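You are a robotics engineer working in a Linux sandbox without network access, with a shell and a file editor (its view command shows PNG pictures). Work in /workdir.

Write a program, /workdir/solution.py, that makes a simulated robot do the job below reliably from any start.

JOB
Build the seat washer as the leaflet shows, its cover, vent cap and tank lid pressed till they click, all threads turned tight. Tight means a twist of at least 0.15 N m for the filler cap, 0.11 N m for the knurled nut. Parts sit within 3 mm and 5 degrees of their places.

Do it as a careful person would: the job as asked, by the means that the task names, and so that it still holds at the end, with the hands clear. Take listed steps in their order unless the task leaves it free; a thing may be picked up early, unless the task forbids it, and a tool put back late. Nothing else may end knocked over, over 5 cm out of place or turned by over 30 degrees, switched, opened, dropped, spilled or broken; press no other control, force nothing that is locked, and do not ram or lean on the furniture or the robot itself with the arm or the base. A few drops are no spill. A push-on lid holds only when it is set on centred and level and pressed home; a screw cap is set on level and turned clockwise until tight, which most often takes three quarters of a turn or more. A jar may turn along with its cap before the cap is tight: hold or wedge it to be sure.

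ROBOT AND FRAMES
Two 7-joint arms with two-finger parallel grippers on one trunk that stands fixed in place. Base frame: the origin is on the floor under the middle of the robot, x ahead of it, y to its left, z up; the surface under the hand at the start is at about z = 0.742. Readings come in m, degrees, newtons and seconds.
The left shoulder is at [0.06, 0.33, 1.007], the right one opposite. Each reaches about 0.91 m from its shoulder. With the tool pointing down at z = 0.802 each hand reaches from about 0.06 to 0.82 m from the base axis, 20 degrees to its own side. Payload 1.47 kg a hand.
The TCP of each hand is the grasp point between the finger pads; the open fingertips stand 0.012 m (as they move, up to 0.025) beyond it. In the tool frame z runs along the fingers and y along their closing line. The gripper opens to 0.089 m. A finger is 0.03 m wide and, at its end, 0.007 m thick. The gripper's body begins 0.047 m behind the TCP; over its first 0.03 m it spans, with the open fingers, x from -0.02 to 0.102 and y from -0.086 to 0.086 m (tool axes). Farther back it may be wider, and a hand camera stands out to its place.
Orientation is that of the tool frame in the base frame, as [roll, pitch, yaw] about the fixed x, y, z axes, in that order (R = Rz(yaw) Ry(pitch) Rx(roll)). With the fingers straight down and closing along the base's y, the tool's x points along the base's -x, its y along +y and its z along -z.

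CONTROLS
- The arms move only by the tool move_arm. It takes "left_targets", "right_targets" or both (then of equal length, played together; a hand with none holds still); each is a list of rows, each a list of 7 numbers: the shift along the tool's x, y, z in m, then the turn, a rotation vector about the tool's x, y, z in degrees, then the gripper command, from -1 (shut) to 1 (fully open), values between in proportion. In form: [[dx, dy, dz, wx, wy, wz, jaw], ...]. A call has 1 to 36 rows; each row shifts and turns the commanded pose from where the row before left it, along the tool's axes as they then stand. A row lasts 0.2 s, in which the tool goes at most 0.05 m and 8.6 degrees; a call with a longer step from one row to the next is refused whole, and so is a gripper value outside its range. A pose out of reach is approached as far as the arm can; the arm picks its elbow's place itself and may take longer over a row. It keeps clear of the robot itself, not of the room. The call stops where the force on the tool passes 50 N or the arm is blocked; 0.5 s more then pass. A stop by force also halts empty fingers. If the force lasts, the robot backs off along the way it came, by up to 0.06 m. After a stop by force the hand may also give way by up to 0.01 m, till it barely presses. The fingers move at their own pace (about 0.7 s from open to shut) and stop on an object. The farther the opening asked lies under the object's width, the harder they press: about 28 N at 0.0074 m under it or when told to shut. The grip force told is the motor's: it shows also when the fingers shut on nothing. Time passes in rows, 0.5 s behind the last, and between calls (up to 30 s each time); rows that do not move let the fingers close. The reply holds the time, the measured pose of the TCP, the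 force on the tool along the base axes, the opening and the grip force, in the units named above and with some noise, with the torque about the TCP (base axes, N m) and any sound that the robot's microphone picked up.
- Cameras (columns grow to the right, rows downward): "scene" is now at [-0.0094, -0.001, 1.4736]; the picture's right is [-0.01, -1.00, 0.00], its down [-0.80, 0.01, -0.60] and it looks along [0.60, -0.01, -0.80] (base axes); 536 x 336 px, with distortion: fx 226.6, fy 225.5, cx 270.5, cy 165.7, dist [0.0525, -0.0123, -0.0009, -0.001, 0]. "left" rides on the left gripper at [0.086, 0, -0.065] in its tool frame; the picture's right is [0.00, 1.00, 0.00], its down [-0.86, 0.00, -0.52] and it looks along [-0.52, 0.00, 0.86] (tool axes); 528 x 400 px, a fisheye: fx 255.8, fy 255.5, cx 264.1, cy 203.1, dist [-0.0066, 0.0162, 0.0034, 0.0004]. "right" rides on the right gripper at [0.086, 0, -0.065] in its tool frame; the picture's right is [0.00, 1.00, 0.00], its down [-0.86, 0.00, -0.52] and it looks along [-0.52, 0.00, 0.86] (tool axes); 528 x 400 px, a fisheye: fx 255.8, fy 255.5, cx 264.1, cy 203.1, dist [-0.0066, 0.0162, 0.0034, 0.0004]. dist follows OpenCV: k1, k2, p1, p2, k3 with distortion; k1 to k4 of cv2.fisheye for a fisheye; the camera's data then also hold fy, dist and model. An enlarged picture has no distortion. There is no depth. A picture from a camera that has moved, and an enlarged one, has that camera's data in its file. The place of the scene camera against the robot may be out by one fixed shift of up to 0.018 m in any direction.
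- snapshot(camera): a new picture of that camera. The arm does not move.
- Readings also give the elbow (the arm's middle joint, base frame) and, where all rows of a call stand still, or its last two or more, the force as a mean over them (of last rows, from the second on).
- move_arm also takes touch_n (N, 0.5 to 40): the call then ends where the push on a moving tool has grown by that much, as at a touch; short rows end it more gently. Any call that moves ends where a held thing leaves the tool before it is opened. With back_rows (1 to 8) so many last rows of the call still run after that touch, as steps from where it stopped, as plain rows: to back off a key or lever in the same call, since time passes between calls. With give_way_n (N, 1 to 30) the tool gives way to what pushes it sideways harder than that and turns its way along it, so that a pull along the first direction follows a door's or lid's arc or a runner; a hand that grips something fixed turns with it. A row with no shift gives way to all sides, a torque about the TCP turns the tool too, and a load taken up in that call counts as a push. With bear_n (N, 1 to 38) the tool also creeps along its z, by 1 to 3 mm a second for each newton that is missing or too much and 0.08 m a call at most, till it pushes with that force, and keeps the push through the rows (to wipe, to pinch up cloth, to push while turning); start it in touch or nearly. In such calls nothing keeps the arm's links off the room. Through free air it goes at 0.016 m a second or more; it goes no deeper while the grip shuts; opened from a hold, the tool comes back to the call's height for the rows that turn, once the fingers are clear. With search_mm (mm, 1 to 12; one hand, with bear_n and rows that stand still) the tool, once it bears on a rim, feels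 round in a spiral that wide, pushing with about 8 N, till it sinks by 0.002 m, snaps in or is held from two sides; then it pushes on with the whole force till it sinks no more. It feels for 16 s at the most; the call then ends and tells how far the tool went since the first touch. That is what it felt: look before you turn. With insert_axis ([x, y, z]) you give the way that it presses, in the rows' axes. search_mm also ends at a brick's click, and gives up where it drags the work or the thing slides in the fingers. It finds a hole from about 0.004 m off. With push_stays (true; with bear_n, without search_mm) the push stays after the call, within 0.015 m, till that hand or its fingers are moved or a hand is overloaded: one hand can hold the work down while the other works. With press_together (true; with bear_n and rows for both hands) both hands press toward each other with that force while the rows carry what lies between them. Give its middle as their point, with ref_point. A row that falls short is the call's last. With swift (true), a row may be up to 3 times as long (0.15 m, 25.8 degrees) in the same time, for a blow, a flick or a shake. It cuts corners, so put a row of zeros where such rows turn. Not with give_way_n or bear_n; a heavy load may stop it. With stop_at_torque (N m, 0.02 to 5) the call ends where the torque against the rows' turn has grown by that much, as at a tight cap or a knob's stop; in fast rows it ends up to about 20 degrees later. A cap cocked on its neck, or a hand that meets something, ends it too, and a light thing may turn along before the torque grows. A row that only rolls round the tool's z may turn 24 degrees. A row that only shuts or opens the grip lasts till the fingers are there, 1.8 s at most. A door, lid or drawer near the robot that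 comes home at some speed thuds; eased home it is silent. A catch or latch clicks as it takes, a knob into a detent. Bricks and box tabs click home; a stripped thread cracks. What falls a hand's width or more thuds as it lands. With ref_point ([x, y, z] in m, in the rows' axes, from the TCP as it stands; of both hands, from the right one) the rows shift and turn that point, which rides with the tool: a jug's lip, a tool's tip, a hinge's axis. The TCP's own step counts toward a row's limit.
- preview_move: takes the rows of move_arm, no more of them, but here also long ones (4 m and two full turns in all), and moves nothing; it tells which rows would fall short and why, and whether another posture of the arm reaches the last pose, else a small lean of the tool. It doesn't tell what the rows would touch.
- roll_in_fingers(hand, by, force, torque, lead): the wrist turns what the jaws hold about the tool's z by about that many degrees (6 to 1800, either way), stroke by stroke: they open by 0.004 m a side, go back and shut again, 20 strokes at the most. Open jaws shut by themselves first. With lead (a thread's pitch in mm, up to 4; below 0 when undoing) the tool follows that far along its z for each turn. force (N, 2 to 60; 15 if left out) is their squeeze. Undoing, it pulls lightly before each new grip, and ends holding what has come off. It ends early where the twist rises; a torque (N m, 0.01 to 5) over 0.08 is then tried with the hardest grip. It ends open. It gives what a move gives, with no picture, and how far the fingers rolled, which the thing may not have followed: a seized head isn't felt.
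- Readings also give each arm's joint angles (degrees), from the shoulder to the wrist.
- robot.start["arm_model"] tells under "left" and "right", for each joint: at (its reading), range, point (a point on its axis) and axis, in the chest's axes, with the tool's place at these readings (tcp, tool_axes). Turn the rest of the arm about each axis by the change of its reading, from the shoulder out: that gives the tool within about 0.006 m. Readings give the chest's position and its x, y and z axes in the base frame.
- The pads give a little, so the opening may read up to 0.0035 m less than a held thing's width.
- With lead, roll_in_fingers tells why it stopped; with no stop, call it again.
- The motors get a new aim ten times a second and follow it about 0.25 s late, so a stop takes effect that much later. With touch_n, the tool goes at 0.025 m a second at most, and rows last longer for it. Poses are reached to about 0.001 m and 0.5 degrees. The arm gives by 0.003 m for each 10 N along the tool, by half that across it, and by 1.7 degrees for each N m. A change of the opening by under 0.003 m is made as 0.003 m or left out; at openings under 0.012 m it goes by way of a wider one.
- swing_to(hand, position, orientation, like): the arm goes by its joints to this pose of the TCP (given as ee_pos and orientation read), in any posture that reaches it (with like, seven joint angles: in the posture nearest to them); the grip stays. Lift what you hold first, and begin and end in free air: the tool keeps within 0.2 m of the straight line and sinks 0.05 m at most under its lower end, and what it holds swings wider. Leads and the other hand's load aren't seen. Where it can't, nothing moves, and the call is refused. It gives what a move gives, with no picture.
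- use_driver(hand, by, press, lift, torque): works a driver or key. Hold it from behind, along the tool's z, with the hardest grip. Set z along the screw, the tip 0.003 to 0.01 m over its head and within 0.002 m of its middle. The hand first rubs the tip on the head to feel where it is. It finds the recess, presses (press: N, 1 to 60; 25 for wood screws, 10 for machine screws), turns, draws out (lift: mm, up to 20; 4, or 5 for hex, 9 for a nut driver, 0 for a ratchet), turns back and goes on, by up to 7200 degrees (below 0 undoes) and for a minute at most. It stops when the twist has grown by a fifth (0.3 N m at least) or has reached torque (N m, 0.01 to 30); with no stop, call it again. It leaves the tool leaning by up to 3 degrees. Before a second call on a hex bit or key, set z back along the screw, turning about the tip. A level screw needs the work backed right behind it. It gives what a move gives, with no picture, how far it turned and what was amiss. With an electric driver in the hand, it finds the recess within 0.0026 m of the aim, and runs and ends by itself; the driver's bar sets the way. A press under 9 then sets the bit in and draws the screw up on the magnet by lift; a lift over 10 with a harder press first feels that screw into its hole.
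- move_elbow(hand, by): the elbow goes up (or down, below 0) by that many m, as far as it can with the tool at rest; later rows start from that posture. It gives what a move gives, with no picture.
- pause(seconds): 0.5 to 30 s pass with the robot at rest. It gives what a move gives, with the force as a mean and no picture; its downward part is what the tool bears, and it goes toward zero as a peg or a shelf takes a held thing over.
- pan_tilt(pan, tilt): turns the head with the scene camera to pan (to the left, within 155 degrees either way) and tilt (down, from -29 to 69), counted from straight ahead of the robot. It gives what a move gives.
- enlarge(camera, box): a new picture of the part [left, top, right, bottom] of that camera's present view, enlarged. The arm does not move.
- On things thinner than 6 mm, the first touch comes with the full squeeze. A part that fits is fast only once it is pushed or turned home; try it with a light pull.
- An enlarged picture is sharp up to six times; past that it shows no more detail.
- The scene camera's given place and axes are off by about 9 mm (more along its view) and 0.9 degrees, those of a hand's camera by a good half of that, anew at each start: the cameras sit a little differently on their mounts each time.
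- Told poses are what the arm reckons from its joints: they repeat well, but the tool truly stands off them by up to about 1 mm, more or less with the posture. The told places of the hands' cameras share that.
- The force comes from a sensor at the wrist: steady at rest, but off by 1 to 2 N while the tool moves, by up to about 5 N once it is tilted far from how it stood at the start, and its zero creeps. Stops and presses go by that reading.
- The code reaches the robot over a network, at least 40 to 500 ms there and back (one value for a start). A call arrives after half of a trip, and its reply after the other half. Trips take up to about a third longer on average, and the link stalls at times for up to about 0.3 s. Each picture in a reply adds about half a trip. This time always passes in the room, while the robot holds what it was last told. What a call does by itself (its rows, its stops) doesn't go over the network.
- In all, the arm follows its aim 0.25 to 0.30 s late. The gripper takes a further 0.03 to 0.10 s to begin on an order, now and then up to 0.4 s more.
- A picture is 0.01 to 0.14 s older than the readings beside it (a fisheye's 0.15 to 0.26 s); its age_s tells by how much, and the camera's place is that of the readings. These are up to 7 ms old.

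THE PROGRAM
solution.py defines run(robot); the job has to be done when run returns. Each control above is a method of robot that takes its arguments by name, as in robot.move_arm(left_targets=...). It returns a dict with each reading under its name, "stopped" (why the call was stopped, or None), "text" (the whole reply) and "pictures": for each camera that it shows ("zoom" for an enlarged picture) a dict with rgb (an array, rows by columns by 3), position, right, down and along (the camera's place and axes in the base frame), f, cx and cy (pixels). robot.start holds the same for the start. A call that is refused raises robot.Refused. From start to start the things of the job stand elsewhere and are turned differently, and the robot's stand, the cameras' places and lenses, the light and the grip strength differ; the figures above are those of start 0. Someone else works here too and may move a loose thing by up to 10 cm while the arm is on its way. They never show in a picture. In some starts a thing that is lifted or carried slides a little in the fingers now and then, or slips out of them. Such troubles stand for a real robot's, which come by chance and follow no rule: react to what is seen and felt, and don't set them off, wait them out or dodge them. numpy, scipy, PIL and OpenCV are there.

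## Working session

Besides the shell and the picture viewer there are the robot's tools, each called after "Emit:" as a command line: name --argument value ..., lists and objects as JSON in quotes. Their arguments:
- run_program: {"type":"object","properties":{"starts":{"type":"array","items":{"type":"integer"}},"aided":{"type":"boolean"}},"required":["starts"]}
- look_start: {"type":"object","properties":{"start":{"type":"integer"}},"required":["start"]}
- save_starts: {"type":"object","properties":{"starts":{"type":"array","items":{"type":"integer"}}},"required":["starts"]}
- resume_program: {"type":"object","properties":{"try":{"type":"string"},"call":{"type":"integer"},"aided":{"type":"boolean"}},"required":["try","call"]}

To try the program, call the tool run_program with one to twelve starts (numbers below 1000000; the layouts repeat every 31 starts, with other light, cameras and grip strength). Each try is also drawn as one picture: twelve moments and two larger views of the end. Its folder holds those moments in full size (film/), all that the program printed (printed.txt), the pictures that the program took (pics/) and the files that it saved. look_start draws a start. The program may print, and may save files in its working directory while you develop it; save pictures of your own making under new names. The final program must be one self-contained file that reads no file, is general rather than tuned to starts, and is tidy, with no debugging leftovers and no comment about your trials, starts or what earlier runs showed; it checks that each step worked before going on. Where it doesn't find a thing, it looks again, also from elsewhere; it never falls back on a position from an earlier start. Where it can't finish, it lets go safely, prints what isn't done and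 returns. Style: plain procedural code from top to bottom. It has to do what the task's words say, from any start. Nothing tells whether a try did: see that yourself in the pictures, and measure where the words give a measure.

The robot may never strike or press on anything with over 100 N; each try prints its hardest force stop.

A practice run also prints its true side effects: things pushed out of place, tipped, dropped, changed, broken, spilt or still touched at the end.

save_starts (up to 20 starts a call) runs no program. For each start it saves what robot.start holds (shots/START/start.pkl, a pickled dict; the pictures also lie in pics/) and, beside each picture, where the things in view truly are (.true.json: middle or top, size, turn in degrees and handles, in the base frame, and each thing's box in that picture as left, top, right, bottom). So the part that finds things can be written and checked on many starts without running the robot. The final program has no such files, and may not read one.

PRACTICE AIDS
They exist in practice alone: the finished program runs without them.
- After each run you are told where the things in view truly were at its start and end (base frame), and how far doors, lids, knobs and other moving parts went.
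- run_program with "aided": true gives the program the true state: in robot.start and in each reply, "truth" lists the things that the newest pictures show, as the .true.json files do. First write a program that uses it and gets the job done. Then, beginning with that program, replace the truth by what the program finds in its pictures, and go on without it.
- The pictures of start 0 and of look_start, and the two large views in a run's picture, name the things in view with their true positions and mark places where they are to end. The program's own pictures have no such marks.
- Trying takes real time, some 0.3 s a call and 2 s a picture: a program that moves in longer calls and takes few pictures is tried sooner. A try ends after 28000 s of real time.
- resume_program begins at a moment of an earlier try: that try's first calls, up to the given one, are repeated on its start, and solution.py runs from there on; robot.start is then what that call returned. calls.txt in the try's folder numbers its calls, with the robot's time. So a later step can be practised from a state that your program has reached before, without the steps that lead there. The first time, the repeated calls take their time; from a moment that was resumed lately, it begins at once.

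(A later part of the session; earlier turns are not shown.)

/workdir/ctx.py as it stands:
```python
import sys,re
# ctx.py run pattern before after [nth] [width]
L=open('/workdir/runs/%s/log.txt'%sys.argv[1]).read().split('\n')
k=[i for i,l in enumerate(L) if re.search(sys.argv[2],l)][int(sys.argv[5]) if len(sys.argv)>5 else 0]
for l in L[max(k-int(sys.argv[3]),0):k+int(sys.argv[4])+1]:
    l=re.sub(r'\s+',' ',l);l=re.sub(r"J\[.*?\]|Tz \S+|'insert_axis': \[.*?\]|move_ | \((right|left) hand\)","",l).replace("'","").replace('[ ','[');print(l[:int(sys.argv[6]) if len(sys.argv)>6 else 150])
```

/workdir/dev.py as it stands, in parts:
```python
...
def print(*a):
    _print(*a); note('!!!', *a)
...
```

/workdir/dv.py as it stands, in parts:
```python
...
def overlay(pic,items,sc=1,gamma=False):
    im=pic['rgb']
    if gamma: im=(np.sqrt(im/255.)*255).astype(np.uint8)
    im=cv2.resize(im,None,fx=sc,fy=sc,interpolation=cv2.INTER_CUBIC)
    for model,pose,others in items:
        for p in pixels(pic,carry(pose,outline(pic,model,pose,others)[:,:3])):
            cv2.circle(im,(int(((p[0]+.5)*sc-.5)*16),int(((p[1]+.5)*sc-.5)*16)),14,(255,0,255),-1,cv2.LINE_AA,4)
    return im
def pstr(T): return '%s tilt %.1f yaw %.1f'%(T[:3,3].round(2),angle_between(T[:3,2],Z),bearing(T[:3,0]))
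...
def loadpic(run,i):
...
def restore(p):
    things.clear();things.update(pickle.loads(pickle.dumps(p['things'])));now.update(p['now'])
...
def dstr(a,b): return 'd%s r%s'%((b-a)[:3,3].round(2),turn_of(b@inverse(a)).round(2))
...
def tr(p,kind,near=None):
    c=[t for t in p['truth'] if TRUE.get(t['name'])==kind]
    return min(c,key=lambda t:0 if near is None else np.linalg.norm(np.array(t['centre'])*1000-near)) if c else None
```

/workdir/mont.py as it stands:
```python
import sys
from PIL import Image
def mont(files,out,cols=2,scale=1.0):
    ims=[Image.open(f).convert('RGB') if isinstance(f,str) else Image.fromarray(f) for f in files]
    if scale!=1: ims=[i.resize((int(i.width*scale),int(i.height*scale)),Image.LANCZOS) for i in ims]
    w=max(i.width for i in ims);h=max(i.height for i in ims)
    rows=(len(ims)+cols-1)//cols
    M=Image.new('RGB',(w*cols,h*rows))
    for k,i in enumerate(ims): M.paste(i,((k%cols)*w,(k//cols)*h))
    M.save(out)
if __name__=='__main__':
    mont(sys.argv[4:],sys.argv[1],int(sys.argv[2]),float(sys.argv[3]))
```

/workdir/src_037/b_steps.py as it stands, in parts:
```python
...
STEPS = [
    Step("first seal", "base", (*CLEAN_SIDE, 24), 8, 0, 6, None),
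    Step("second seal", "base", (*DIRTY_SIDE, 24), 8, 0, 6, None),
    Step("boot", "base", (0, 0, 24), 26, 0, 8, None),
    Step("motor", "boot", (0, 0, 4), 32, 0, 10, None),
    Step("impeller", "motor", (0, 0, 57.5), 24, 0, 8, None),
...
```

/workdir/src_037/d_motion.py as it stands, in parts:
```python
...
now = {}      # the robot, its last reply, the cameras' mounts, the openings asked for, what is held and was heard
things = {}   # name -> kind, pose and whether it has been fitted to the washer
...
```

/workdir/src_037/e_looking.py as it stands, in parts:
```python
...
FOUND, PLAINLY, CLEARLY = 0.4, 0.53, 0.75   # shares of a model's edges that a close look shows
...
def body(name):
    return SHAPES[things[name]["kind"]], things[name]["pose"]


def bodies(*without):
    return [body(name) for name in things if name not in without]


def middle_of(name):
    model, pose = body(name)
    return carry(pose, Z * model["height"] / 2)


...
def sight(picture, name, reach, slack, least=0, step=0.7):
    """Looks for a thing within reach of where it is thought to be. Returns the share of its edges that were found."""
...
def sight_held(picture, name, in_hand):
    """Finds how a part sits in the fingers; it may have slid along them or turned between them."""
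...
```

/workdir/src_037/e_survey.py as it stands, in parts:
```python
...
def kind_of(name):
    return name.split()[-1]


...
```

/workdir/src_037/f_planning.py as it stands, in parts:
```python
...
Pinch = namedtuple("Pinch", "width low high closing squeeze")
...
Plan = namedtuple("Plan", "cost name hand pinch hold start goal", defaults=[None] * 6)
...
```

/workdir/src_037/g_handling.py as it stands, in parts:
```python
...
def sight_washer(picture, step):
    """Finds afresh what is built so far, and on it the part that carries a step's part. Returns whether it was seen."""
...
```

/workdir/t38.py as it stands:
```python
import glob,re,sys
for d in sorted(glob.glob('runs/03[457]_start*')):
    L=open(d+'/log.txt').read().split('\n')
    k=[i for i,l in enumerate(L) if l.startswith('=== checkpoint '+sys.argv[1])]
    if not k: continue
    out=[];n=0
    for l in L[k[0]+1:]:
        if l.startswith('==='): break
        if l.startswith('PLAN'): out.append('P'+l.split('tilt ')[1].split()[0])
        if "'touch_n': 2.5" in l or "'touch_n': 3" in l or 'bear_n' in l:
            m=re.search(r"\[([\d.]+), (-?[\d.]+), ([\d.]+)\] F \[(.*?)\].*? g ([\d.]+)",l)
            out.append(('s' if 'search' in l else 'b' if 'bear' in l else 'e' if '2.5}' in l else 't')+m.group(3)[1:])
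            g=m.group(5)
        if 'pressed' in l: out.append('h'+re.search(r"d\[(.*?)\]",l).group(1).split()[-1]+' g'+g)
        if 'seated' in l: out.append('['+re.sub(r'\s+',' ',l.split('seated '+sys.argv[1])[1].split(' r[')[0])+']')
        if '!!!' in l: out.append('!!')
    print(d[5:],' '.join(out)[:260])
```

```bash
cd /workdir && python3 t38.py boot | grep -v ^034 | cut -c1-200; python3 t38.py 'first seal' | grep -v ^034 | cut -c1-170; python3 ctx.py 037_start15 'missed' 12 6 0 150 | grep -v picture
```

```text
035_start10 P0 e37.1 t17.4 b14.5 h-2.33 g34.4 [ 0.94 d[ 0.13 -0.43 0.38]]
035_start13 P0 e36.3 t17.4 b15.3 h-1.17 g33.7 [ 0.94 d[-0.44 0.3 0.36]]
035_start14 P0 e36.6 t17.1 b14.9 h-1.94 g34.4 [ 0.96 d[ 0.35 -0.21 0.25]]
035_start31 P0 e36.8 t17.3 b15.4 h-1.3 g33.6 [ 0.97 d[-0.23 -0.04 0.38]]
035_start32 P12 e40.2 t20.8 b17.6 h-3.05 g34.6 [ 0.97 d[ 0.48 -0.18 0.28]]
035_start34 P0 !! P120 e81.4 P60 e81.5 P0 e39.6 e38.1 t19.4 b16.0 h-1.96 g34.5 [ 0.64 d[-0.56 0.21 -1.01]]
035_start36 P0 e39.2 e40.4 e39.3 e37.0 t17.9 b15.1 h-2.4 g34.3 [ 0.88 d[-0.22 -0.53 0.08]]
035_start39 P0 e36.9 t17.2 b14.3 h-2.42 g34.3 [ 0.91 d[-0.19 0.41 0.18]]
035_start40 P0 e38.1 t18.4 b15.4 h-2.53 g34.4 [ 0.95 d[-0.19 0.22 0.23]]
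037_start11 P0 e37.6 t17.9 b14.7 h-3.17 g34.8 [ 0.88 d[-0.42 0.49 0.02]]
037_start12 P8 e38.5 e37.0 t17.7 b16.1 h-0.84 g33.6 [ 0.93 d[0.21 0.57 0.01]]
037_start15 P0 e37.5 t17.6 b15.9 h-1.15 g33.8 [ 0.93 d[0.2 0.42 0.16]]
037_start31 P0 e37.1 t17.7 b15.4 h-1.99 g34.0 [ 0.98 d[-0.33 0.39 0.24]]
037_start32 P12 e40.7 t21.4 b18.6 h-2.74 g34.6 [ 0.96 d[ 0.12 -0.5 0.36]]
037_start33 P0 e36.3 t18.3 b15.7 h-1.73 g34.3 [ 0.96 d[-0.16 -0.32 0.28]]
037_start34 P0 e37.2 t17.4 b14.7 h-2.53 g34.5 [ 0.89 d[0.16 0.07 0.02]]
037_start35 P0 e35.2 t16.9 b15.0 h-1.18 g34.4 [ 0.96 d[ 0.03 -0.63 0.32]]
037_start37 P0 e37.2 t17.7 b14.5 h-2.38 g34.3 [ 0.95 d[0.16 0.49 0.16]]
037_start38 P0 e37.4 t17.6 b14.9 h-2.13 g34.4 [ 0.94 d[-0.35 0.12 0.24]]
037_start40 P0 e37.3 t17.5 b15.2 h-2.2 g34.4 [ 0.95 d[-0.27 0.51 -0.01]]
037_start6 P0 !!
035_start10 P0 e95.5 t93.2 b92.5 h-0.48 g26.0 [ 0.85 d[ 0.53 -0.38 0.6 ]]
035_start11 P12 e71.0 P0 e98.0 e99.3 e98.2 !! P149 !! P149 !! P147 !! P135 !! P147 !! P150 !! !! !!
035_start12 P0 !! e67.9 P0 !! e67.8 P0 !! !! P119 !! P119 !! P119 !! !! !!
035_start13 P12 e97.7 t95.6 b94.4 h-1.32 g26.0 [ 0.9 d[ 0.57 -0.27 0.58]]
035_start14 P12 !! P12 !! P8 e97.7 t94.9 b92.9 h-1.82 g26.0 [ 0.88 d[ 0.19 -0.12 0.67]]
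035_start31 P0 !! e68.0 P0 !! e68.0 P0 !! e69.1 P0 !! e67.9 P0 !! e68.8 P0 e94.5 t93.2 b91.7 h-0.81 g25.6 [ 0.8 d[ 0.05 -0.03 0.84]]
035_start32 P8 e94.8 t94.0 b92.9 h-0.29 g24.3 [ 0.87 d[0.43 0.12 0.61]]
035_start34 P0 e32.3 P20 e71.0 P8 e95.2 t93.1 b93.0 h-0.38 g24.0 [ 0.75 d[ 0.21 -0.34 0.37]]
035_start36 P12 e97.1 t94.8 b93.6 h-0.74 g24.0 [ 0.75 d[-0.25 -0.11 0.88]]
035_start39 P8 e97.2 t94.4 b92.9 h-1.73 g26.0 [ 0.93 d[ 0.55 -0.37 0.41]]
035_start40 P4 e69.0 P0 e94.2 t93.4 b92.2 h-0.9 g25.2 [ 0.83 d[ 0.67 -0.01 0.57]]
037_start11 P12 e70.9 P0 !! P8 !! P8 t93.5 b93.4 h-0.08 g24.0 [ 0.72 d[-0.2 0.16 1.08]]
037_start12 P0 !! P0 e68.6 P0 !! P0 !! P0 t92.8 b92.1 h-1.11 g26.0 [ 0.88 d[ 0.67 -0.14 0.72]]
037_start15 P0 !! P0 t92.3 b91.5 h-0.89 g24.1 [ 0.82 d[0.22 0.48 0.6 ]]
037_start31 P0 t93.0 b91.3 h-1.01 g23.9 [ 0.81 d[0.29 0.02 0.74]]
037_start32 P0 e69.7 P8 t94.6 b93.0 h-0.63 g24.3 [ 0.87 d[0.34 0.27 0.44]]
037_start33 P0 t93.0 b91.6 h-0.92 g24.7 [ 0.74 d[0.09 0.29 0.66]]
037_start34 P0 e32.6 P20 e70.9 P8 t93.1 b93.0 h0.11 g24.0 [ 0.74 d[-0.52 0.14 0.35]]
037_start35 P0 t92.7 b91.2 h-0.25 g23.9 [ 0.82 d[0.04 0.12 0.68]]
037_start37 P0 t92.9 b91.9 h-1.53 g26.0 [ 0.86 d[ 0.53 -0.25 0.4 ]]
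037_start38 P8 t94.8 b93.4 h-1.81 g25.5 [ 0.93 d[ 0.03 -0.14 0.57]]
037_start40 P4 e69.1 P0 t92.7 b91.9 h-1.83 g26.0 [ 0.76 d[ 0.13 -0.15 0.56]]
037_start6 P0 t91.7 b91.2 h-0.44 g25.6 [ 0.66 d[ 0.69 -0.29 0.89]]
PLAN first seal final 26 left pinch 25.8 tilt 0 from [382. 169. 742.] roll -18 to [623. 176. 766.] roll -30
#29 71s swing R 0 [379.5, -500.1, 1041.7] F [-0.2, -0.3, 0.2]  g 88.9 0.0  
#30 73s swing L 0 [382.1, 168.8, 991.8] F [-0.2, 0.4, 0.2]  g 88.6 0.0  
#31 75s L 3 [382.1, 169.0, 991.9] F [-0.1, 0.5, 0.2]  g 39.6 0.0 
#33 77s L 5 [381.6, 168.9, 872.3] F [-0.3, 0.2, 0.2]  g 39.6 0.1 
#34 82s L 20 {touch_n: 5} [381.7, 169.2, 784.0] F [0.0, 0.5, 0.5]  g 39.6 0.2  
 sight first seal 0.99 d[-0.7 -0.45 0.65] r[0.07 0.13 0. ] [381.15 168.66 742.65] tilt 0.1 yaw 0.0
 true-minus-mine first seal [-0.2 -0.7 -0.9] true [0.381, 0.168, 0.746] tilt 0 yaw -31.0
#36 84s L 6 {touch_n: 5} [380.8, 168.9, 769.8] F [0.0, 0.3, 0.4]  g 39.6 0.0 
#37 86s L 5 [380.8, 168.9, 769.3] F [0.2, 0.1, 0.5]  g 20.5 18.1 stopped in row 5: the held thing left the tool 
!!! first seal: the fingers missed it
#38 87s L 3 [380.7, 168.9, 769.3] F [-0.1, 0.2, 0.3]  g 30.2 0.1 
#39 89s L 8 [379.7, 168.5, 992.9] F [0.0, 0.4, 0.4]  g 30.2 0.1 
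PLAN first seal final 26 left pinch 25.8 tilt 0 from [381. 169. 743.] roll -18 to [623. 176. 766.] roll -30
#40 91s swing L 0 [380.9, 168.6, 991.4] F [0.0, 0.2, 0.4]  g 30.2 0.0  
#41 92s L 3 [380.9, 168.6, 991.4] F [-0.2, 0.3, 0.3]  g 39.6 0.1 
```

```bash
cd /workdir && python3 ctx.py 037_start12 'PLAN first seal' 0 125 0 140 | grep -v 'picture\|swing\|R 3 \[\|L 3 \[' | head -100
```

```text
PLAN first seal RELAY 28 left pinch 25.8 tilt 0 from [609. 292. 742.] roll -56 to [453. -142. 742.] roll -25
#33 85s L 5 [609.0, 291.7, 871.9] F [-0.2, -0.2, 0.0]  g 39.2 0.1 
#34 90s L 20 {touch_n: 5} [608.8, 291.6, 783.6] F [-0.1, -0.1, 0.1]  g 39.2 0.1  
 sight first seal 0.98 d[-3.04 -0.8 0.06] r[-0.02 -0.09 -0. ] [605.85 291.19 742.06] tilt 0.1 yaw -0.0
 true-minus-mine first seal [0.2 -0.2 -0.3] true [0.606, 0.291, 0.746] tilt 0 yaw -109.0
#36 92s L 6 {touch_n: 5} [605.8, 291.4, 768.6] F [-0.2, 0.5, 0.2]  g 39.2 0.0 
#37 95s L 5 [605.9, 291.4, 769.1] F [-0.2, 0.5, 0.3]  g 26.3 0.1 stopped in row 5: the held thing left the tool 
!!! first seal: the fingers missed it
#38 98s L 8 [606.1, 292.4, 993.1] F [-0.3, 0.0, 0.1]  g 24.4 4.3 
PLAN first seal RELAY 28 left pinch 25.8 tilt 0 from [606. 291. 742.] roll -56 to [453. -142. 742.] roll -25
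#42 104s L 5 [606.0, 291.3, 872.1] F [-0.5, 0.2, 0.2]  g 40.0 0.1 
#43 109s L 20 {touch_n: 5} [605.9, 291.1, 783.9] F [-0.2, 0.0, 0.2]  g 40.0 0.0  
 sight first seal 1.0 d[-0.54 -0.79 -0.04] r[-0. -0.05 0. ] [605.31 290.4 742.02] tilt 0.1 yaw -0.0
 true-minus-mine first seal [-0.3 0.6 -0.3] true [0.605, 0.291, 0.746] tilt 0 yaw -117.0
#45 112s L 6 {touch_n: 5} [605.0, 290.1, 768.8] F [-0.2, 0.1, 0.4]  g 40.0 0.1 
#46 114s L 5 [605.0, 290.2, 769.1] F [-0.1, 0.0, 0.3]  g 23.5 4.4 
#47 116s L 5 [604.8, 290.5, 799.5] F [-0.4, 0.1, -0.4]  g 23.5 4.8 
#48 120s L 16 [452.5, -142.1, 906.5] F [-0.3, 0.1, -0.2]  g 23.5 4.5  
#49 126s L 24 {touch_n: 5} [452.7, -142.0, 798.7] F [-0.2, -0.1, 0.3]  g 23.5 4.2  
 held first seal 0.89 d[0.09 0.11 -0.44] r[0.16 0.4 -0.01]
 true-minus-mine first seal [0.3 0. -0.3] true [0.453, -0.142, 0.776] tilt 0 yaw -132.0
#51 128s L 4 [452.8, -141.6, 776.0] F [-0.3, -0.1, 0.2]  g 23.5 4.5 
#52 130s L 7 {touch_n: 2.5} [452.8, -141.9, 768.6] F [-0.5, 0.2, -0.1]  g 23.5 4.4 stopped in row 6: TOUCH 
#54 134s L 4 [452.5, -141.6, 791.5] F [-0.5, 0.3, 0.0]  g 33.6 0.0 
PLAN first seal final 28 right pinch 25.8 tilt 0 from [453. -142. 742.] roll 4 to [695. -157. 766.] roll -43
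#55 137s L 8 [452.6, -141.7, 992.0] F [-0.2, 0.0, -0.1]  g 33.6 0.0 
#60 147s R 5 [452.8, -142.2, 872.2] F [0.0, -0.5, 0.4]  g 40.0 0.0 
#61 152s R 20 {touch_n: 5} [452.9, -142.0, 783.9] F [-0.2, -0.3, 0.5]  g 40.0 0.0  
 sight first seal 0 d[0. 0. 0.] r[-0. 0. 0.] [452.65 -141.95 742. ] tilt 0.0 yaw -15.0
 askew first seal 0 [452.65 -141.95 742. ] tilt 0.0 yaw -15.0
!!! first seal: it isnt where it was
#63 155s R 8 [452.6, -141.9, 992.5] F [-0.2, -0.4, -0.1]  g 40.0 0.1 
SEEK first seal
 fallen seal [503. -115. 753.] 0.93 [503.16 -114.4 742.3 ] tilt 0.8 yaw 0.0
 sought first seal [503.16 -114.4 742. ] tilt 0.0 yaw 0.0
 true-minus-mine first seal [-0.2 0.4 -0.2] true [0.503, -0.114, 0.746] tilt 0 yaw -130.0
PLAN first seal final 31 right pinch 25.8 tilt 0 from [503. -114. 742.] roll -116 to [695. -157. 766.] roll -43
#85 194s R 5 [502.8, -114.1, 871.7] F [-0.1, -0.4, 0.0]  g 40.0 0.0 
#86 199s R 20 {touch_n: 5} [503.4, -114.2, 784.0] F [0.1, -0.2, 0.2]  g 40.0 0.0  
 sight first seal 0.99 d[0.17 0.3 0.37] r[0.04 -0.03 0. ] [503.33 -114.1 742.37] tilt 0.0 yaw 0.0
 true-minus-mine first seal [-0.3 0.1 -0.6] true [0.503, -0.114, 0.746] tilt 0 yaw -130.0
#88 202s R 6 {touch_n: 5} [503.6, -114.1, 769.2] F [0.1, -0.3, 0.4]  g 40.0 0.0 
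#89 204s R 5 [503.4, -114.1, 769.5] F [0.5, -0.2, 0.9]  g 20.7 19.5 stopped in row 5: the held thing left the tool 
!!! first seal: the fingers missed it
#91 209s R 8 [503.2, -114.5, 992.8] F [0.0, -0.1, -0.1]  g 30.5 0.0 
PLAN first seal final 31 right pinch 25.8 tilt 0 from [503. -114. 742.] roll -116 to [695. -157. 766.] roll -43
#95 215s R 5 [503.0, -114.5, 871.7] F [0.3, 0.0, 0.3]  g 39.5 0.2 
#96 220s R 20 {touch_n: 5} [503.3, -114.0, 783.6] F [0.3, -0.1, 0.1]  g 39.5 0.2  
 sight first seal 0.95 d[0.01 -0.06 0.11] r[-0.05 -0.02 -0.01] [503.34 -114.16 742.48] tilt 0.0 yaw 0.0
 true-minus-mine first seal [-0.3 0.2 -0.7] true [0.503, -0.114, 0.746] tilt 0 yaw -130.0
#98 222s R 6 {touch_n: 5} [503.5, -114.3, 768.8] F [0.0, -0.2, 0.1]  g 39.5 0.1 
#99 225s R 5 [503.6, -114.2, 769.2] F [0.3, -0.2, 0.7]  g 24.4 3.2 
#100 227s R 5 [503.8, -114.2, 799.4] F [0.1, -0.3, 0.0]  g 24.4 3.6 
#101 230s R 12 [695.2, -157.4, 888.6] F [-0.1, -0.3, 0.1]  g 24.4 4.0  
#102 234s R 18 {touch_n: 5} [695.2, -157.3, 808.6] F [-0.2, 0.0, 0.2]  g 24.4 3.6  
 washer 0.89 147 d[-0.38 0.12 0.21] r[-0.03 -0.08 0.08] [666.98 -67.15 742.21] tilt 0.1 yaw 107.2
 held first seal 0.98 d[-0.15 0.06 0.2 ] r[-0.02 -1.03 -0.06]
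 true-minus-mine first seal [-0.1 0.3 0.1] true [0.695, -0.157, 0.786] tilt 0 yaw -68.0
#105 239s R 4 {touch_n: 3} [694.7, -156.8, 792.8] F [0.5, -0.1, 0.7]  g 25.5 9.6 stopped in row 4: TOUCH 
#106 241s R 6 {bear_n: 6, } [695.2, -156.8, 792.1] F [-0.6, -0.5, 5.5]  g 26.0 10.0 
 pressed first seal [d[0.9 -0.02 -1.11] r[0.06 -0.25 -0. ]]
#108 244s R 4 [694.6, -156.9, 810.4] F [0.0, -0.1, -0.1]  g 34.4 0.1 
 washer 0.94 158 d[-0.06 0.22 0.21] r[0.07 -0.06 0.03] [666.92 -66.94 742.21] tilt 0.1 yaw 107.2
 sight first seal 0.88 d[0.67 -0.14 0.72] r[0.59 0.76 0. ] [695.35 -156.91 766.84] tilt 1.0 yaw 62.1
 seated first seal 0.88 d[0.67 -0.14 0.72] r[0.59 0.76 0. ]
 true-minus-mine first seal [-0.4 -0. -1.1] true [0.695, -0.157, 0.77] tilt 0 yaw -67.0
=== checkpoint second seal call 109
#110 247s R 7 [694.7, -156.4, 992.6] F [-0.1, 0.0, -0.2]  g 34.4 0.0 
PLAN second seal final 26 left pinch 25.8 tilt 0 from [438. 75. 742.] roll -71 to [639. 23. 766.] roll 0
#115 258s L 5 [437.6, 75.0, 872.2] F [-0.3, -0.3, -0.2]  g 39.5 0.0 
#116 263s L 20 {touch_n: 5} [437.7, 75.1, 783.7] F [-0.2, -0.2, -0.3]  g 39.5 0.0  
 sight second seal 0.98 d[-1.7 -0.35 -0.06] r[-0.12 -0.01 0. ] [435.93 74.62 741.94] tilt 0.1 yaw 0.0
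 true-minus-mine second seal [0.1 -0.6 -0.2] true [0.436, 0.074, 0.746] tilt 0 yaw -25.0
#118 266s L 6 {touch_n: 5} [435.8, 74.8, 769.0] F [-0.3, 0.0, 0.0]  g 39.5 0.1 
```

```bash
cd /workdir && export OMP_NUM_THREADS=1 && cat > t47.py <<'E'
exec(open('dv.py').read())
ims=[]
for a in sys.argv[1:]:
    run,i,name=a.split(':');p=loadpic(run,int(i));restore(p);h=now['held']
    if h:
        now['held']=Plan(*h)._replace(pinch=Pinch(*h[3]));things[name]['pose']=p['tool']@now['in hand']
        sight_washer(p,[s for s in STEPS if s.name==name][0]);print(sight_held(p,name,now['in hand']))
    else:
        b=things[name]['pose'];print(sight(p,name,8,(3,3,.7,.2,.2,3),PLAINLY),dstr(b,things[name]['pose']))
    t=tr(p,kind_of(name),middle_of(name));print(t,middle_of(name),pstr(things[name]['pose']))
    ims.append(overlay(p,[(*body(name),bodies(name))],2,True)[::-1,::-1][200:1000,200:860])
mont(ims,'v.png',len(ims),1)
E
python3 t47.py 037_start38:482:lid 035_start39:516:lid 037_start33:513:nozzle
```

```text
1.0 d[-2.81  0.69 -0.4 ] r[ 0.07 -0.78 -0.12]
{'name': 'tank lid', 'centre': [0.668, -0.373, 0.756], 'size': [0.059, 0.093, 0.028], 'yaw': -87.0, 'tilt': 0, 'foot_top_z': [0.742, 0.769]} [ 666.02 -373.92  754.74] [ 666.2  -373.91  741.6 ] tilt 0.8 yaw 92.9
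0.8705882352941177
{'name': 'tank lid', 'centre': [0.618, -0.23, 0.894], 'size': [0.059, 0.093, 0.028], 'yaw': 92.0, 'tilt': 2, 'foot_top_z': [0.878, 0.91]} [ 617.84 -230.01  893.23] [ 617.18 -230.05  880.1 ] tilt 2.8 yaw 92.5
0.8484848484848485
{'name': 'brush nozzle', 'centre': [0.595, -0.09, 0.842], 'size': [0.054, 0.02, 0.088], 'yaw': -91.0, 'tilt': 0, 'foot_top_z': [0.798, 0.886]} [592.16 -89.11 841.56] [589.75 -88.9  797.88] tilt 3.2 yaw 89.2
```

View /workdir/v.png

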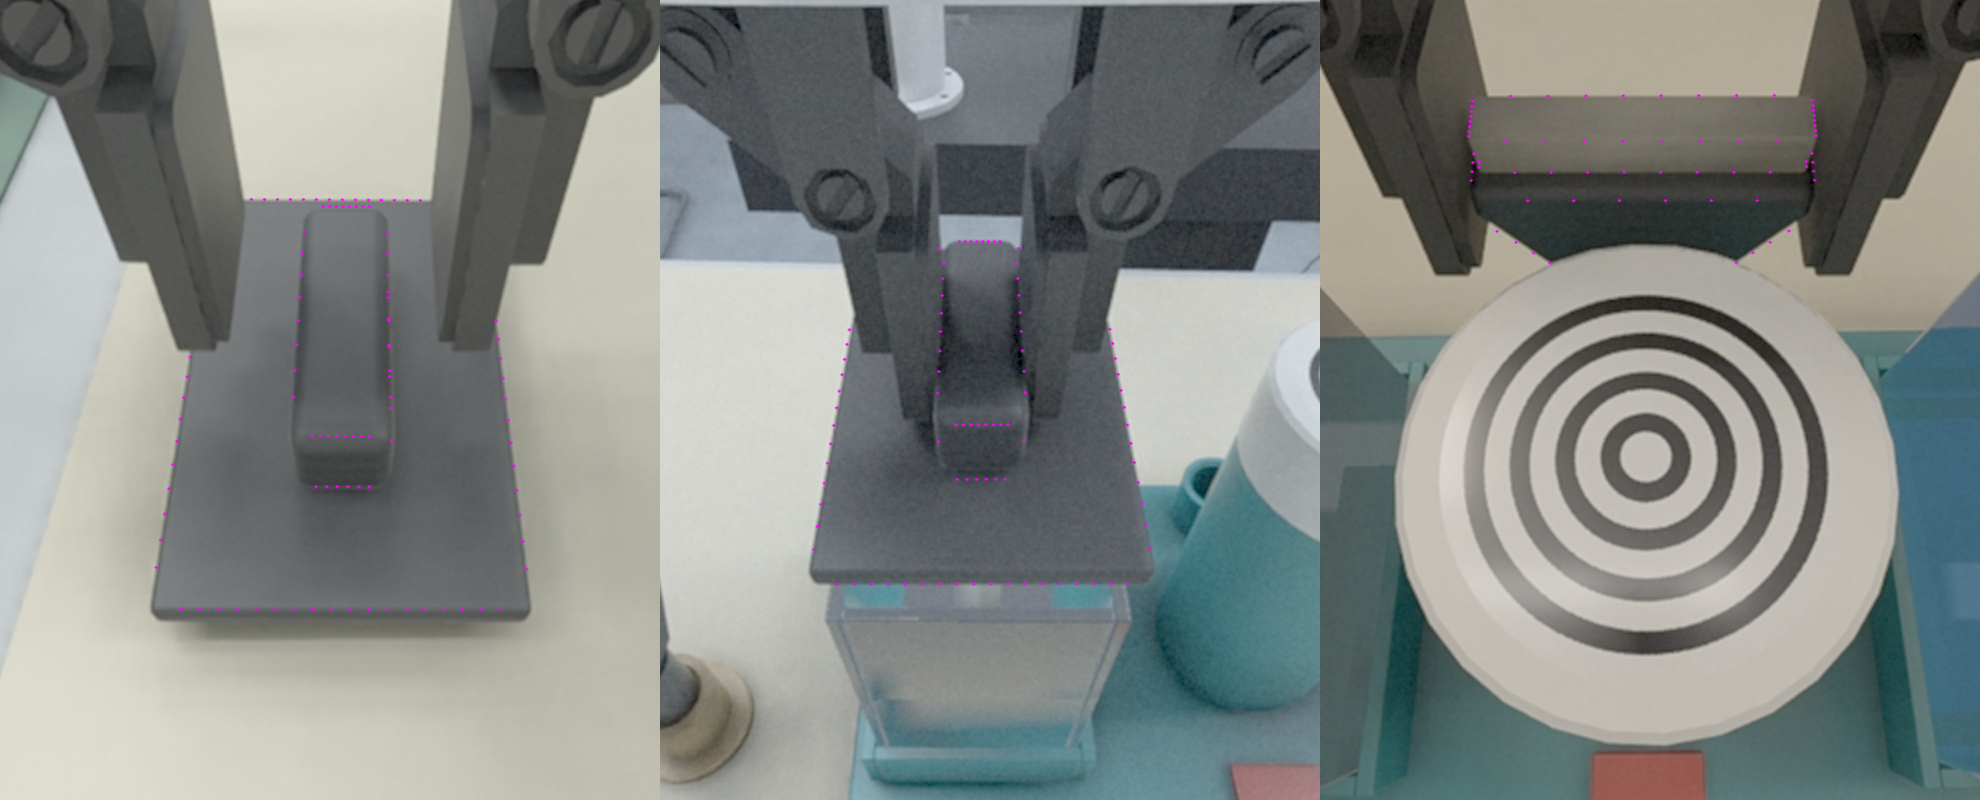

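```bash
cd /workdir; wc -l src/*; cat src/a_geometry.py src/b_models.py src/b_steps.py
```

```text
  125 src/a_geometry.py
  127 src/b_models.py
   23 src/b_steps.py
  184 src/c_vision.py
  216 src/d_motion.py
  123 src/e_looking.py
  325 src/e_survey.py
  216 src/f_planning.py
  254 src/g_handling.py
  158 src/h_threads.py
   64 src/i_main.py
 1815 total
"""Builds the seat washer in the order of its leaflet.

Every part has a small model of solids, edges and colours. The hand cameras are
first calibrated on their own fingers, then the models are matched to pictures
to find the parts, to see how a part sits in the fingers and where it must go.
Lengths are in mm and angles in degrees; a pose is a 4 x 4 matrix.
"""
from collections import namedtuple

import cv2
import numpy as np
from scipy.spatial.transform import Rotation

X, Y, Z = np.eye(3)
FLOOR = 742   # the height of the table


# ---------------------------------------------------------------- poses

def shift(x=0.0, y=0.0, z=0.0):
    pose = np.eye(4)
    pose[:3, 3] = x, y, z
    return pose


def turn(vector, about=(0, 0, 0)):
    """A turn by a rotation vector about a point."""
    pose = np.eye(4)
    pose[:3, :3] = Rotation.from_rotvec(vector, degrees=True).as_matrix()
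    pose[:3, 3] = about - pose[:3, :3] @ about
    return pose


def inverse(pose):
    return np.linalg.inv(pose)


def carry(pose, points):
    return np.asarray(points, float) @ pose[:3, :3].T + pose[:3, 3]


def turn_of(pose):
    return Rotation.from_matrix(pose[:3, :3]).as_rotvec(degrees=True)


def unit(vector):
    return vector / (np.linalg.norm(vector, axis=-1, keepdims=True) + 1e-12)


def wrap(angle):
    return (angle + 180) % 360 - 180


def bearing(vector):
    return np.degrees(np.arctan2(vector[1], vector[0]))


def angle_between(a, b):
    return np.degrees(np.arccos(np.clip(unit(a) @ unit(b), -1, 1)))


def lean_of(pose):
    return angle_between(pose[:3, 2], Z)


def lying(pose):
    return lean_of(pose) > 30


def levelled(pose):
    """The pose with its z axis set upright."""
    return shift(*pose[:3, 3]) @ turn(Z * bearing(pose[:3, 0]))


# ---------------------------------------------------------------- shapes

def tube(radius, low, high, wall=999, at=(0, 0)):
    return [1, *at, radius, radius, low, high, wall]


def block(half_x, half_y, low, high, wall=999, at=(0, 0)):
    return [0, *at, half_x, half_y, low, high, wall]


def distance(solids, points):
    """Signed distance of points from a union of tubes and blocks."""
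    is_round, x, y, half_x, half_y, low, high, wall = np.asarray(solids, float).T
    dx = np.abs(points[..., :1] - x)
    dy = np.abs(points[..., 1:2] - y)
    side = np.where(is_round > 0, np.hypot(dx, dy) - half_x, corner(dx - half_x, dy - half_y))
    side = np.maximum(side, -side - wall)
    return corner(side, np.maximum(low - points[..., 2:], points[..., 2:] - high)).min(-1)


def corner(a, b):
    return np.hypot(np.maximum(a, 0), np.maximum(b, 0)) + np.minimum(np.maximum(a, b), 0)


def ring(radius, z, count=36, at=(0, 0)):
    """Edge samples, each a point and the edge's direction there."""
    a = (np.arange(count) + 0.5) * 2 * np.pi / count
    return np.c_[at[0] + radius * np.cos(a), at[1] + radius * np.sin(a), np.full(count, z),
                 -np.sin(a), np.cos(a), np.zeros(count)]


def line(a, b, count):
    a, b = np.array(a, float), np.array(b, float)
    share = np.linspace(0, 1, count + 2)[1:-1, None]
    return np.c_[a + share * (b - a), np.tile(unit(b - a), (count, 1))]


def oblong(half_x, half_y, z, count=10, at=(0, 0), cut=0):
    x, y = at
    sides = []
    for s in (-1, 1):
        sides.append(line((x - half_x + cut, y + s * half_y, z), (x + half_x - cut, y + s * half_y, z), count))
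        sides.append(line((x + s * half_x, y - half_y + cut, z), (x + s * half_x, y + half_y - cut, z), count))
    return np.vstack(sides)


def posts(half_x, half_y, low, high, count=6):
    return np.vstack([line((s * half_x, t * half_y, low), (s * half_x, t * half_y, high), count)
                      for s in (-1, 1) for t in (-1, 1)])


# ---------------------------------------------------------------- the parts
# A part's frame has its origin in the middle of its foot and z up. "walls" are
# round walls (radius, low, high and, if off the axis, x and y), whose outline depends on the point of view.

def shape(solids, edges, walls=()):
    solids, walls = np.array(solids, float), [(*wall, 0, 0)[:5] for wall in walls]
    return {"solids": solids, "edges": np.vstack(edges), "walls": walls, "height": solids[:, 6].max(),
            "radius": np.where(solids[:, 0] > 0, solids[:, 3] + np.hypot(solids[:, 1], solids[:, 2]),
                               np.hypot(*(np.abs(solids[:, 1:3]) + solids[:, 3:5]).T)).max()}


def span(model):
    """The radius of a ball round a shape's middle that holds all of it."""
    return np.hypot(model["radius"], np.abs(model["solids"][:, 5:7] - model["height"] / 2).max())


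def lowest(model, pose):
    return carry(pose, model["edges"][:, :3])[:, 2].min()


def joined(parts):
    """One shape made of several, each given with the place of its foot; all but the first lend it few edge samples."""
    strides = [1] + [max(len(model["edges"]) // 50, 1) for model, _ in parts[1:]]
    return shape(np.vstack([model["solids"] + (0, x, y, 0, 0, z, z, 0) for model, (x, y, z) in parts]),
                 [model["edges"][::stride] + (*place, 0, 0, 0) for (model, place), stride in zip(parts, strides)],
                 [np.add(wall, (0, z, z, x, y)) for model, (x, y, z) in parts for wall in model["walls"]])


CLEAN_SIDE, DIRTY_SIDE, HOLDER, SWITCH = (-94, 0), (94, 0), (0, -52), (0, 50)
POCKETS = (CLEAN_SIDE, DIRTY_SIDE)
OBLONG = ("clean", "waste", "lid", "nozzle")    # the other parts are round
EITHER_WAY = ("seal", "nut", "foam", "float")   # these have no top or bottom
TURNING_POINTS = {"motor": 27, "clean": 47, "lid": 9.5}   # the middle of the bulk, where that isn't half way up

SHAPES = {
    "base": shape(
        [block(135, 70, 0, 24), tube(25.1, 22, 48, 3), tube(14, 22, 45.5, 3.6, HOLDER), block(14, 9, 22, 30, at=SWITCH)]
        + [block(34, 51, 22, 48, 3.8, at) for at in POCKETS] + [tube(5, 22, 31.5, at=at) for at in POCKETS]
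        + [block(30, 5, 22, 32, at=(at[0], y)) for at in POCKETS for y in (-42.4, 42.4)],
        [oblong(135, 69.8, 22.6, 14, cut=12), ring(22.7, 48.2), ring(24.95, 48.2),
         ring(10.3, 44.9, 20, HOLDER), ring(14, 46, 20, HOLDER)]
        + [oblong(30.1, 47.1, 48, 12, at) for at in POCKETS] + [oblong(33.9, 50.7, 48, 12, at) for at in POCKETS]
        + [ring(4.55, 31.6, 16, at) for at in POCKETS]),
    "seal": shape([tube(12.9, 0, 8.5, 7)], [ring(13, 8.4, 48), ring(5.9, 7.6), ring(13, 0.7)], [(13, 1, 8.4)]),
    "boot": shape([tube(21.3, 1.3, 36, 2.7), tube(19.7, 0, 4)],
                  [ring(21.4, 35.85, 60), ring(18.2, 34.9, 48), ring(21.4, 1.35, 48)], [(21.4, 2, 35)]),
    "motor": shape([tube(16, 0, 2), tube(17.8, 1.9, 54), tube(6, 54, 56.5), tube(2.9, 56, 81)],
                   [ring(17.8, 52.6, 48), ring(6, 54.5, 20), ring(3, 79.7, 12), ring(17.85, 8, 48), ring(18, 2.1), ring(16, 0, 24)],
                   [(17.8, 2, 8), (17.7, 8, 52), (3, 58, 79)]),
    "impeller": shape([tube(23.4, 0, 12, 20)],
                      [ring(23.55, 12, 60), ring(11.9, 11.4), ring(8.1, 12, 24), ring(3.4, 11.6, 16), ring(23.55, 0.6),
                       ring(3.6, 0, 12)]),
    "nut": shape([tube(10.8, 0, 13, 7.4)], [ring(10.9, 13, 48), ring(3.4, 12.6, 24), ring(10.85, 0.4)], [(10.8, 0, 13)]),
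    "cover": shape([tube(28.9, 0, 96.5, 3), tube(25.8, 96, 104, 3.5), tube(26, 92, 95)],
                   [ring(25.9, 104, 48), ring(22.6, 104, 48), ring(28.8, 96.2, 48), ring(28.6, 0.5, 48), ring(26, 0, 24)],
                   [(28.9, 1, 88), (28.9, 88, 96), (25.85, 98, 103.5)]),
    "foam": shape([tube(21.9, 0, 16.8), tube(20.6, 16, 18)], [ring(22, 16.8, 60), ring(22, 1.2)], [(22, 1, 16)]),
    "vent": shape([tube(29.4, 0, 22), tube(28.3, 21, 23)],
                  [ring(29.5, 22, 48), ring(29.5, 0), ring(26.3, 0)]
                  + [ring(r, 23.4, 20) for r in (21.1, 18.8, 15.8, 13.5, 10.55, 8.25)], [(29.55, 1, 22)]),
    "clean": shape([block(29.2, 46.2, 0, 94.4), tube(16, 94, 114, 4)],
                   [oblong(29.2, 46.15, 94.1, 12, cut=3), oblong(29, 46.15, 1.2, 6, cut=3), posts(29, 45.7, 2, 93),
                    ring(16.05, 114.2), ring(12, 113.2), ring(16.1, 96.8)], [(16.1, 97, 114)]),
    "strainer": shape([tube(10.6, 0, 15), tube(15.4, 15, 22.4), tube(14.8, 22, 23)],
                      [ring(15.5, 22.4, 48), ring(15.5, 15), ring(10.9, 0, 20)] + [ring(r, 23.2, 20) for r in (11, 9.8, 8.25, 7.05)],
                      [(15.4, 15, 22)]),
    "cap": shape([tube(20.8, 0.8, 23), tube(20, 0, 24)],
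                 [ring(19.8, 24, 24), ring(20.95, 22.7, 60), ring(20.8, 0.6, 60), ring(20, 0, 24), ring(16.6, 0)], [(20.9, 1, 23)]),
    "waste": shape([block(29.2, 46.2, 0, 96, 2.8), tube(6.7, 0, 69), tube(4.5, 69, 87)],
                   [oblong(29.2, 46.2, 95.9, 12), oblong(26.3, 43.4, 96, 8), oblong(29.1, 46.1, 0.5, 6),
                    posts(29.15, 46.1, 2, 95), ring(4.5, 87, 16)], [(4.5, 70, 86)]),
    "float": shape([tube(14.9, 0, 18, 9.7)], [ring(15, 17.85, 48), ring(5.2, 16.9), ring(15, 1.2)], [(15, 0, 18)]),
    "lid": shape([block(26, 43, 0, 7), block(29, 45.6, 7, 11.1), block(7.6, 25.4, 11, 26.3)],
                 [oblong(29.35, 46.65, 10.1, 18, cut=2), oblong(7.55, 25.45, 26.3, 8, cut=2), oblong(8.2, 26.35, 12, 6, cut=2)]),
    "nozzle": shape([tube(9.5, 0, 45), block(18, 7.7, 45, 62), block(26.6, 7.7, 62, 79), block(25, 4.1, 79, 87.5)],
                    [oblong(25, 4, 87.7, 8), oblong(25.2, 4.3, 80.5, 8), oblong(26.9, 7.8, 78.1, 6, cut=2), ring(9.75, 0.5, 20)]
                    + [line((s * 9.8, t * 7.7, 45), (s * 27, t * 7.7, 72.4), 6) for s in (-1, 1) for t in (-1, 1)],
                    [(9.7, 1, 40)]),
    "stand": shape([tube(22.2, 0, 5), tube(15, 5, 26.5, 4.5)], [ring(22.2, 4.7), ring(15, 26.4), ring(10.5, 26.4)],
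                   [(15, 6, 26)]),
}


# ---------------------------------------------------------------- the hand

FULLY_OPEN = 88.8
CAMERA_MOUNT = np.array([[0, -0.8558, -0.5173, 86.3], [1, 0, 0, 0], [0, -0.5173, 0.8558, -64.4], [0, 0, 0, 1]])
FINGER_OFFSET = shift(-0.18, 0.15, -1.1) @ turn((0, 0.3, 0.14))   # where the fingers' outline lies against the tool


def fingertip(gap):
    """How far the fingertips stand beyond the TCP; the linkage swings them out as they close."""
    return np.sqrt(55 ** 2 - (gap / 2 - 9) ** 2) - 29.9


def hand_shape(gap):
    """The fingers and the body as the hand's own camera sees them."""
    tip, edges = fingertip(gap), []
    solids = [block(20, 50, -120, -47), block(37, 50, -300, -77), block(13, 18, -110, -73, at=(-41, 0))]
    for s in (-1, 1):
        pad = s * gap / 2
        solids += [block(15.5, 3.5, tip - 38, tip, at=(0, pad + s * 3.5)),
                   block(7, 4, tip - 38, tip - 8, at=(0, pad + s * 10.5)),
                   block(15, 18, tip - 70, tip - 35, at=(0, pad + s * 18))]
        edges += [line((14.32, pad + s * 3, tip), (14.32, pad + s * 6.5, tip), 8),
                  line((15.65, pad + s * 7.03, tip - 2), (15.65, pad + s * 7.03, tip - 13), 10),
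                  line((12, pad, tip - 1), (-12, pad, tip - 1), 12),
                  line((-14.38, pad, tip - 3.5), (-14.38, pad, tip - 31.5), 12)]
        if gap < 30:
            edges += [line((6.73, pad + s * 14.29, tip - 10.5), (6.73, pad + s * 14.29, tip - 23.5), 8),
                      line((13.37, pad + s * 0.2, tip - 1), (13.37, pad + s * 1.6, tip - 1), 3)]
    return shape(solids, edges)


def hand_balls(gap):
    """Balls (x, y, z, radius) that fill the hand: fingers, linkage, body, wrist and camera."""
    tip, balls = fingertip(gap), []
    for s in (-1, 1):
        pad = s * gap / 2
        balls += [(x, pad + s * 3.5, tip - z, 3.5) for x in (-12.5, -4, 4, 12.5) for z in (3.5, 14, 26)]
        balls += [(x, pad + s * 10, tip - z, 4.5) for x in (-3, 3) for z in (13, 25)]
        balls += [(x, pad + s * y, tip - z, r) for x in (-7, 7) for y, z, r in ((9, 41, 9), (19, 52, 10), (30, 62, 12))]
        balls += [(x, s * y, -62, 15) for x in (-6, 6) for y in (12, 36)] + [(0, s * 13, -110, 38)]
    balls += [(0, 0, -150, 42), (0, 0, -195, 44), (0, 0, -247, 62), (88, 0, -68, 19), (60, 0, -90, 10), (-41, 0, -88, 19)]
    return np.array(balls)


# ---------------------------------------------------------------- the leaflet
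# Each step: the part, what it sits on, its place there, how far above that place it first meets
# anything and how far above it comes to rest, the push that gets it there, and how it is made fast.

Step = namedtuple("Step", "name parent place entry rest push fastening")
STEPS = [
    Step("first seal", "base", (*CLEAN_SIDE, 24), 8, 0, 6, None),
    Step("second seal", "base", (*DIRTY_SIDE, 24), 8, 0, 6, None),
    Step("boot", "base", (0, 0, 24), 26, 0, 8, None),
    Step("motor", "boot", (0, 0, 4), 32, 0, 10, None),
    Step("impeller", "motor", (0, 0, 57.5), 24, 0, 8, None),
    Step("nut", "motor", (0, 0, 69.5), 12, 5.7, 4, "thread"),
    Step("cover", "base", (0, 0, 24), 86, 1.5, 10, "click"),
    Step("foam", "cover", (0, 0, 96), 8, 0, 4, None),
    Step("vent", "cover", (0, 0, 97), 18, 1.5, 10, "click"),
    Step("clean", "base", (*CLEAN_SIDE, 32.7), 16, 0, 10, None),
    Step("strainer", "clean", (0, 0, 99), 15, 0, 5, None),
    Step("cap", "clean", (0, 0, 102), 21, 9, 5, "thread"),
    Step("waste", "base", (*DIRTY_SIDE, 32.7), 16, 0, 10, None),
    Step("float", "waste", (0, 0, 66), 31, 0, 4, None),
    Step("lid", "waste", (0, 0, 90), 7, 1, 10, "click"),
    Step("nozzle", "base", (*HOLDER, 24), 23, 0, 8, None),
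]
```

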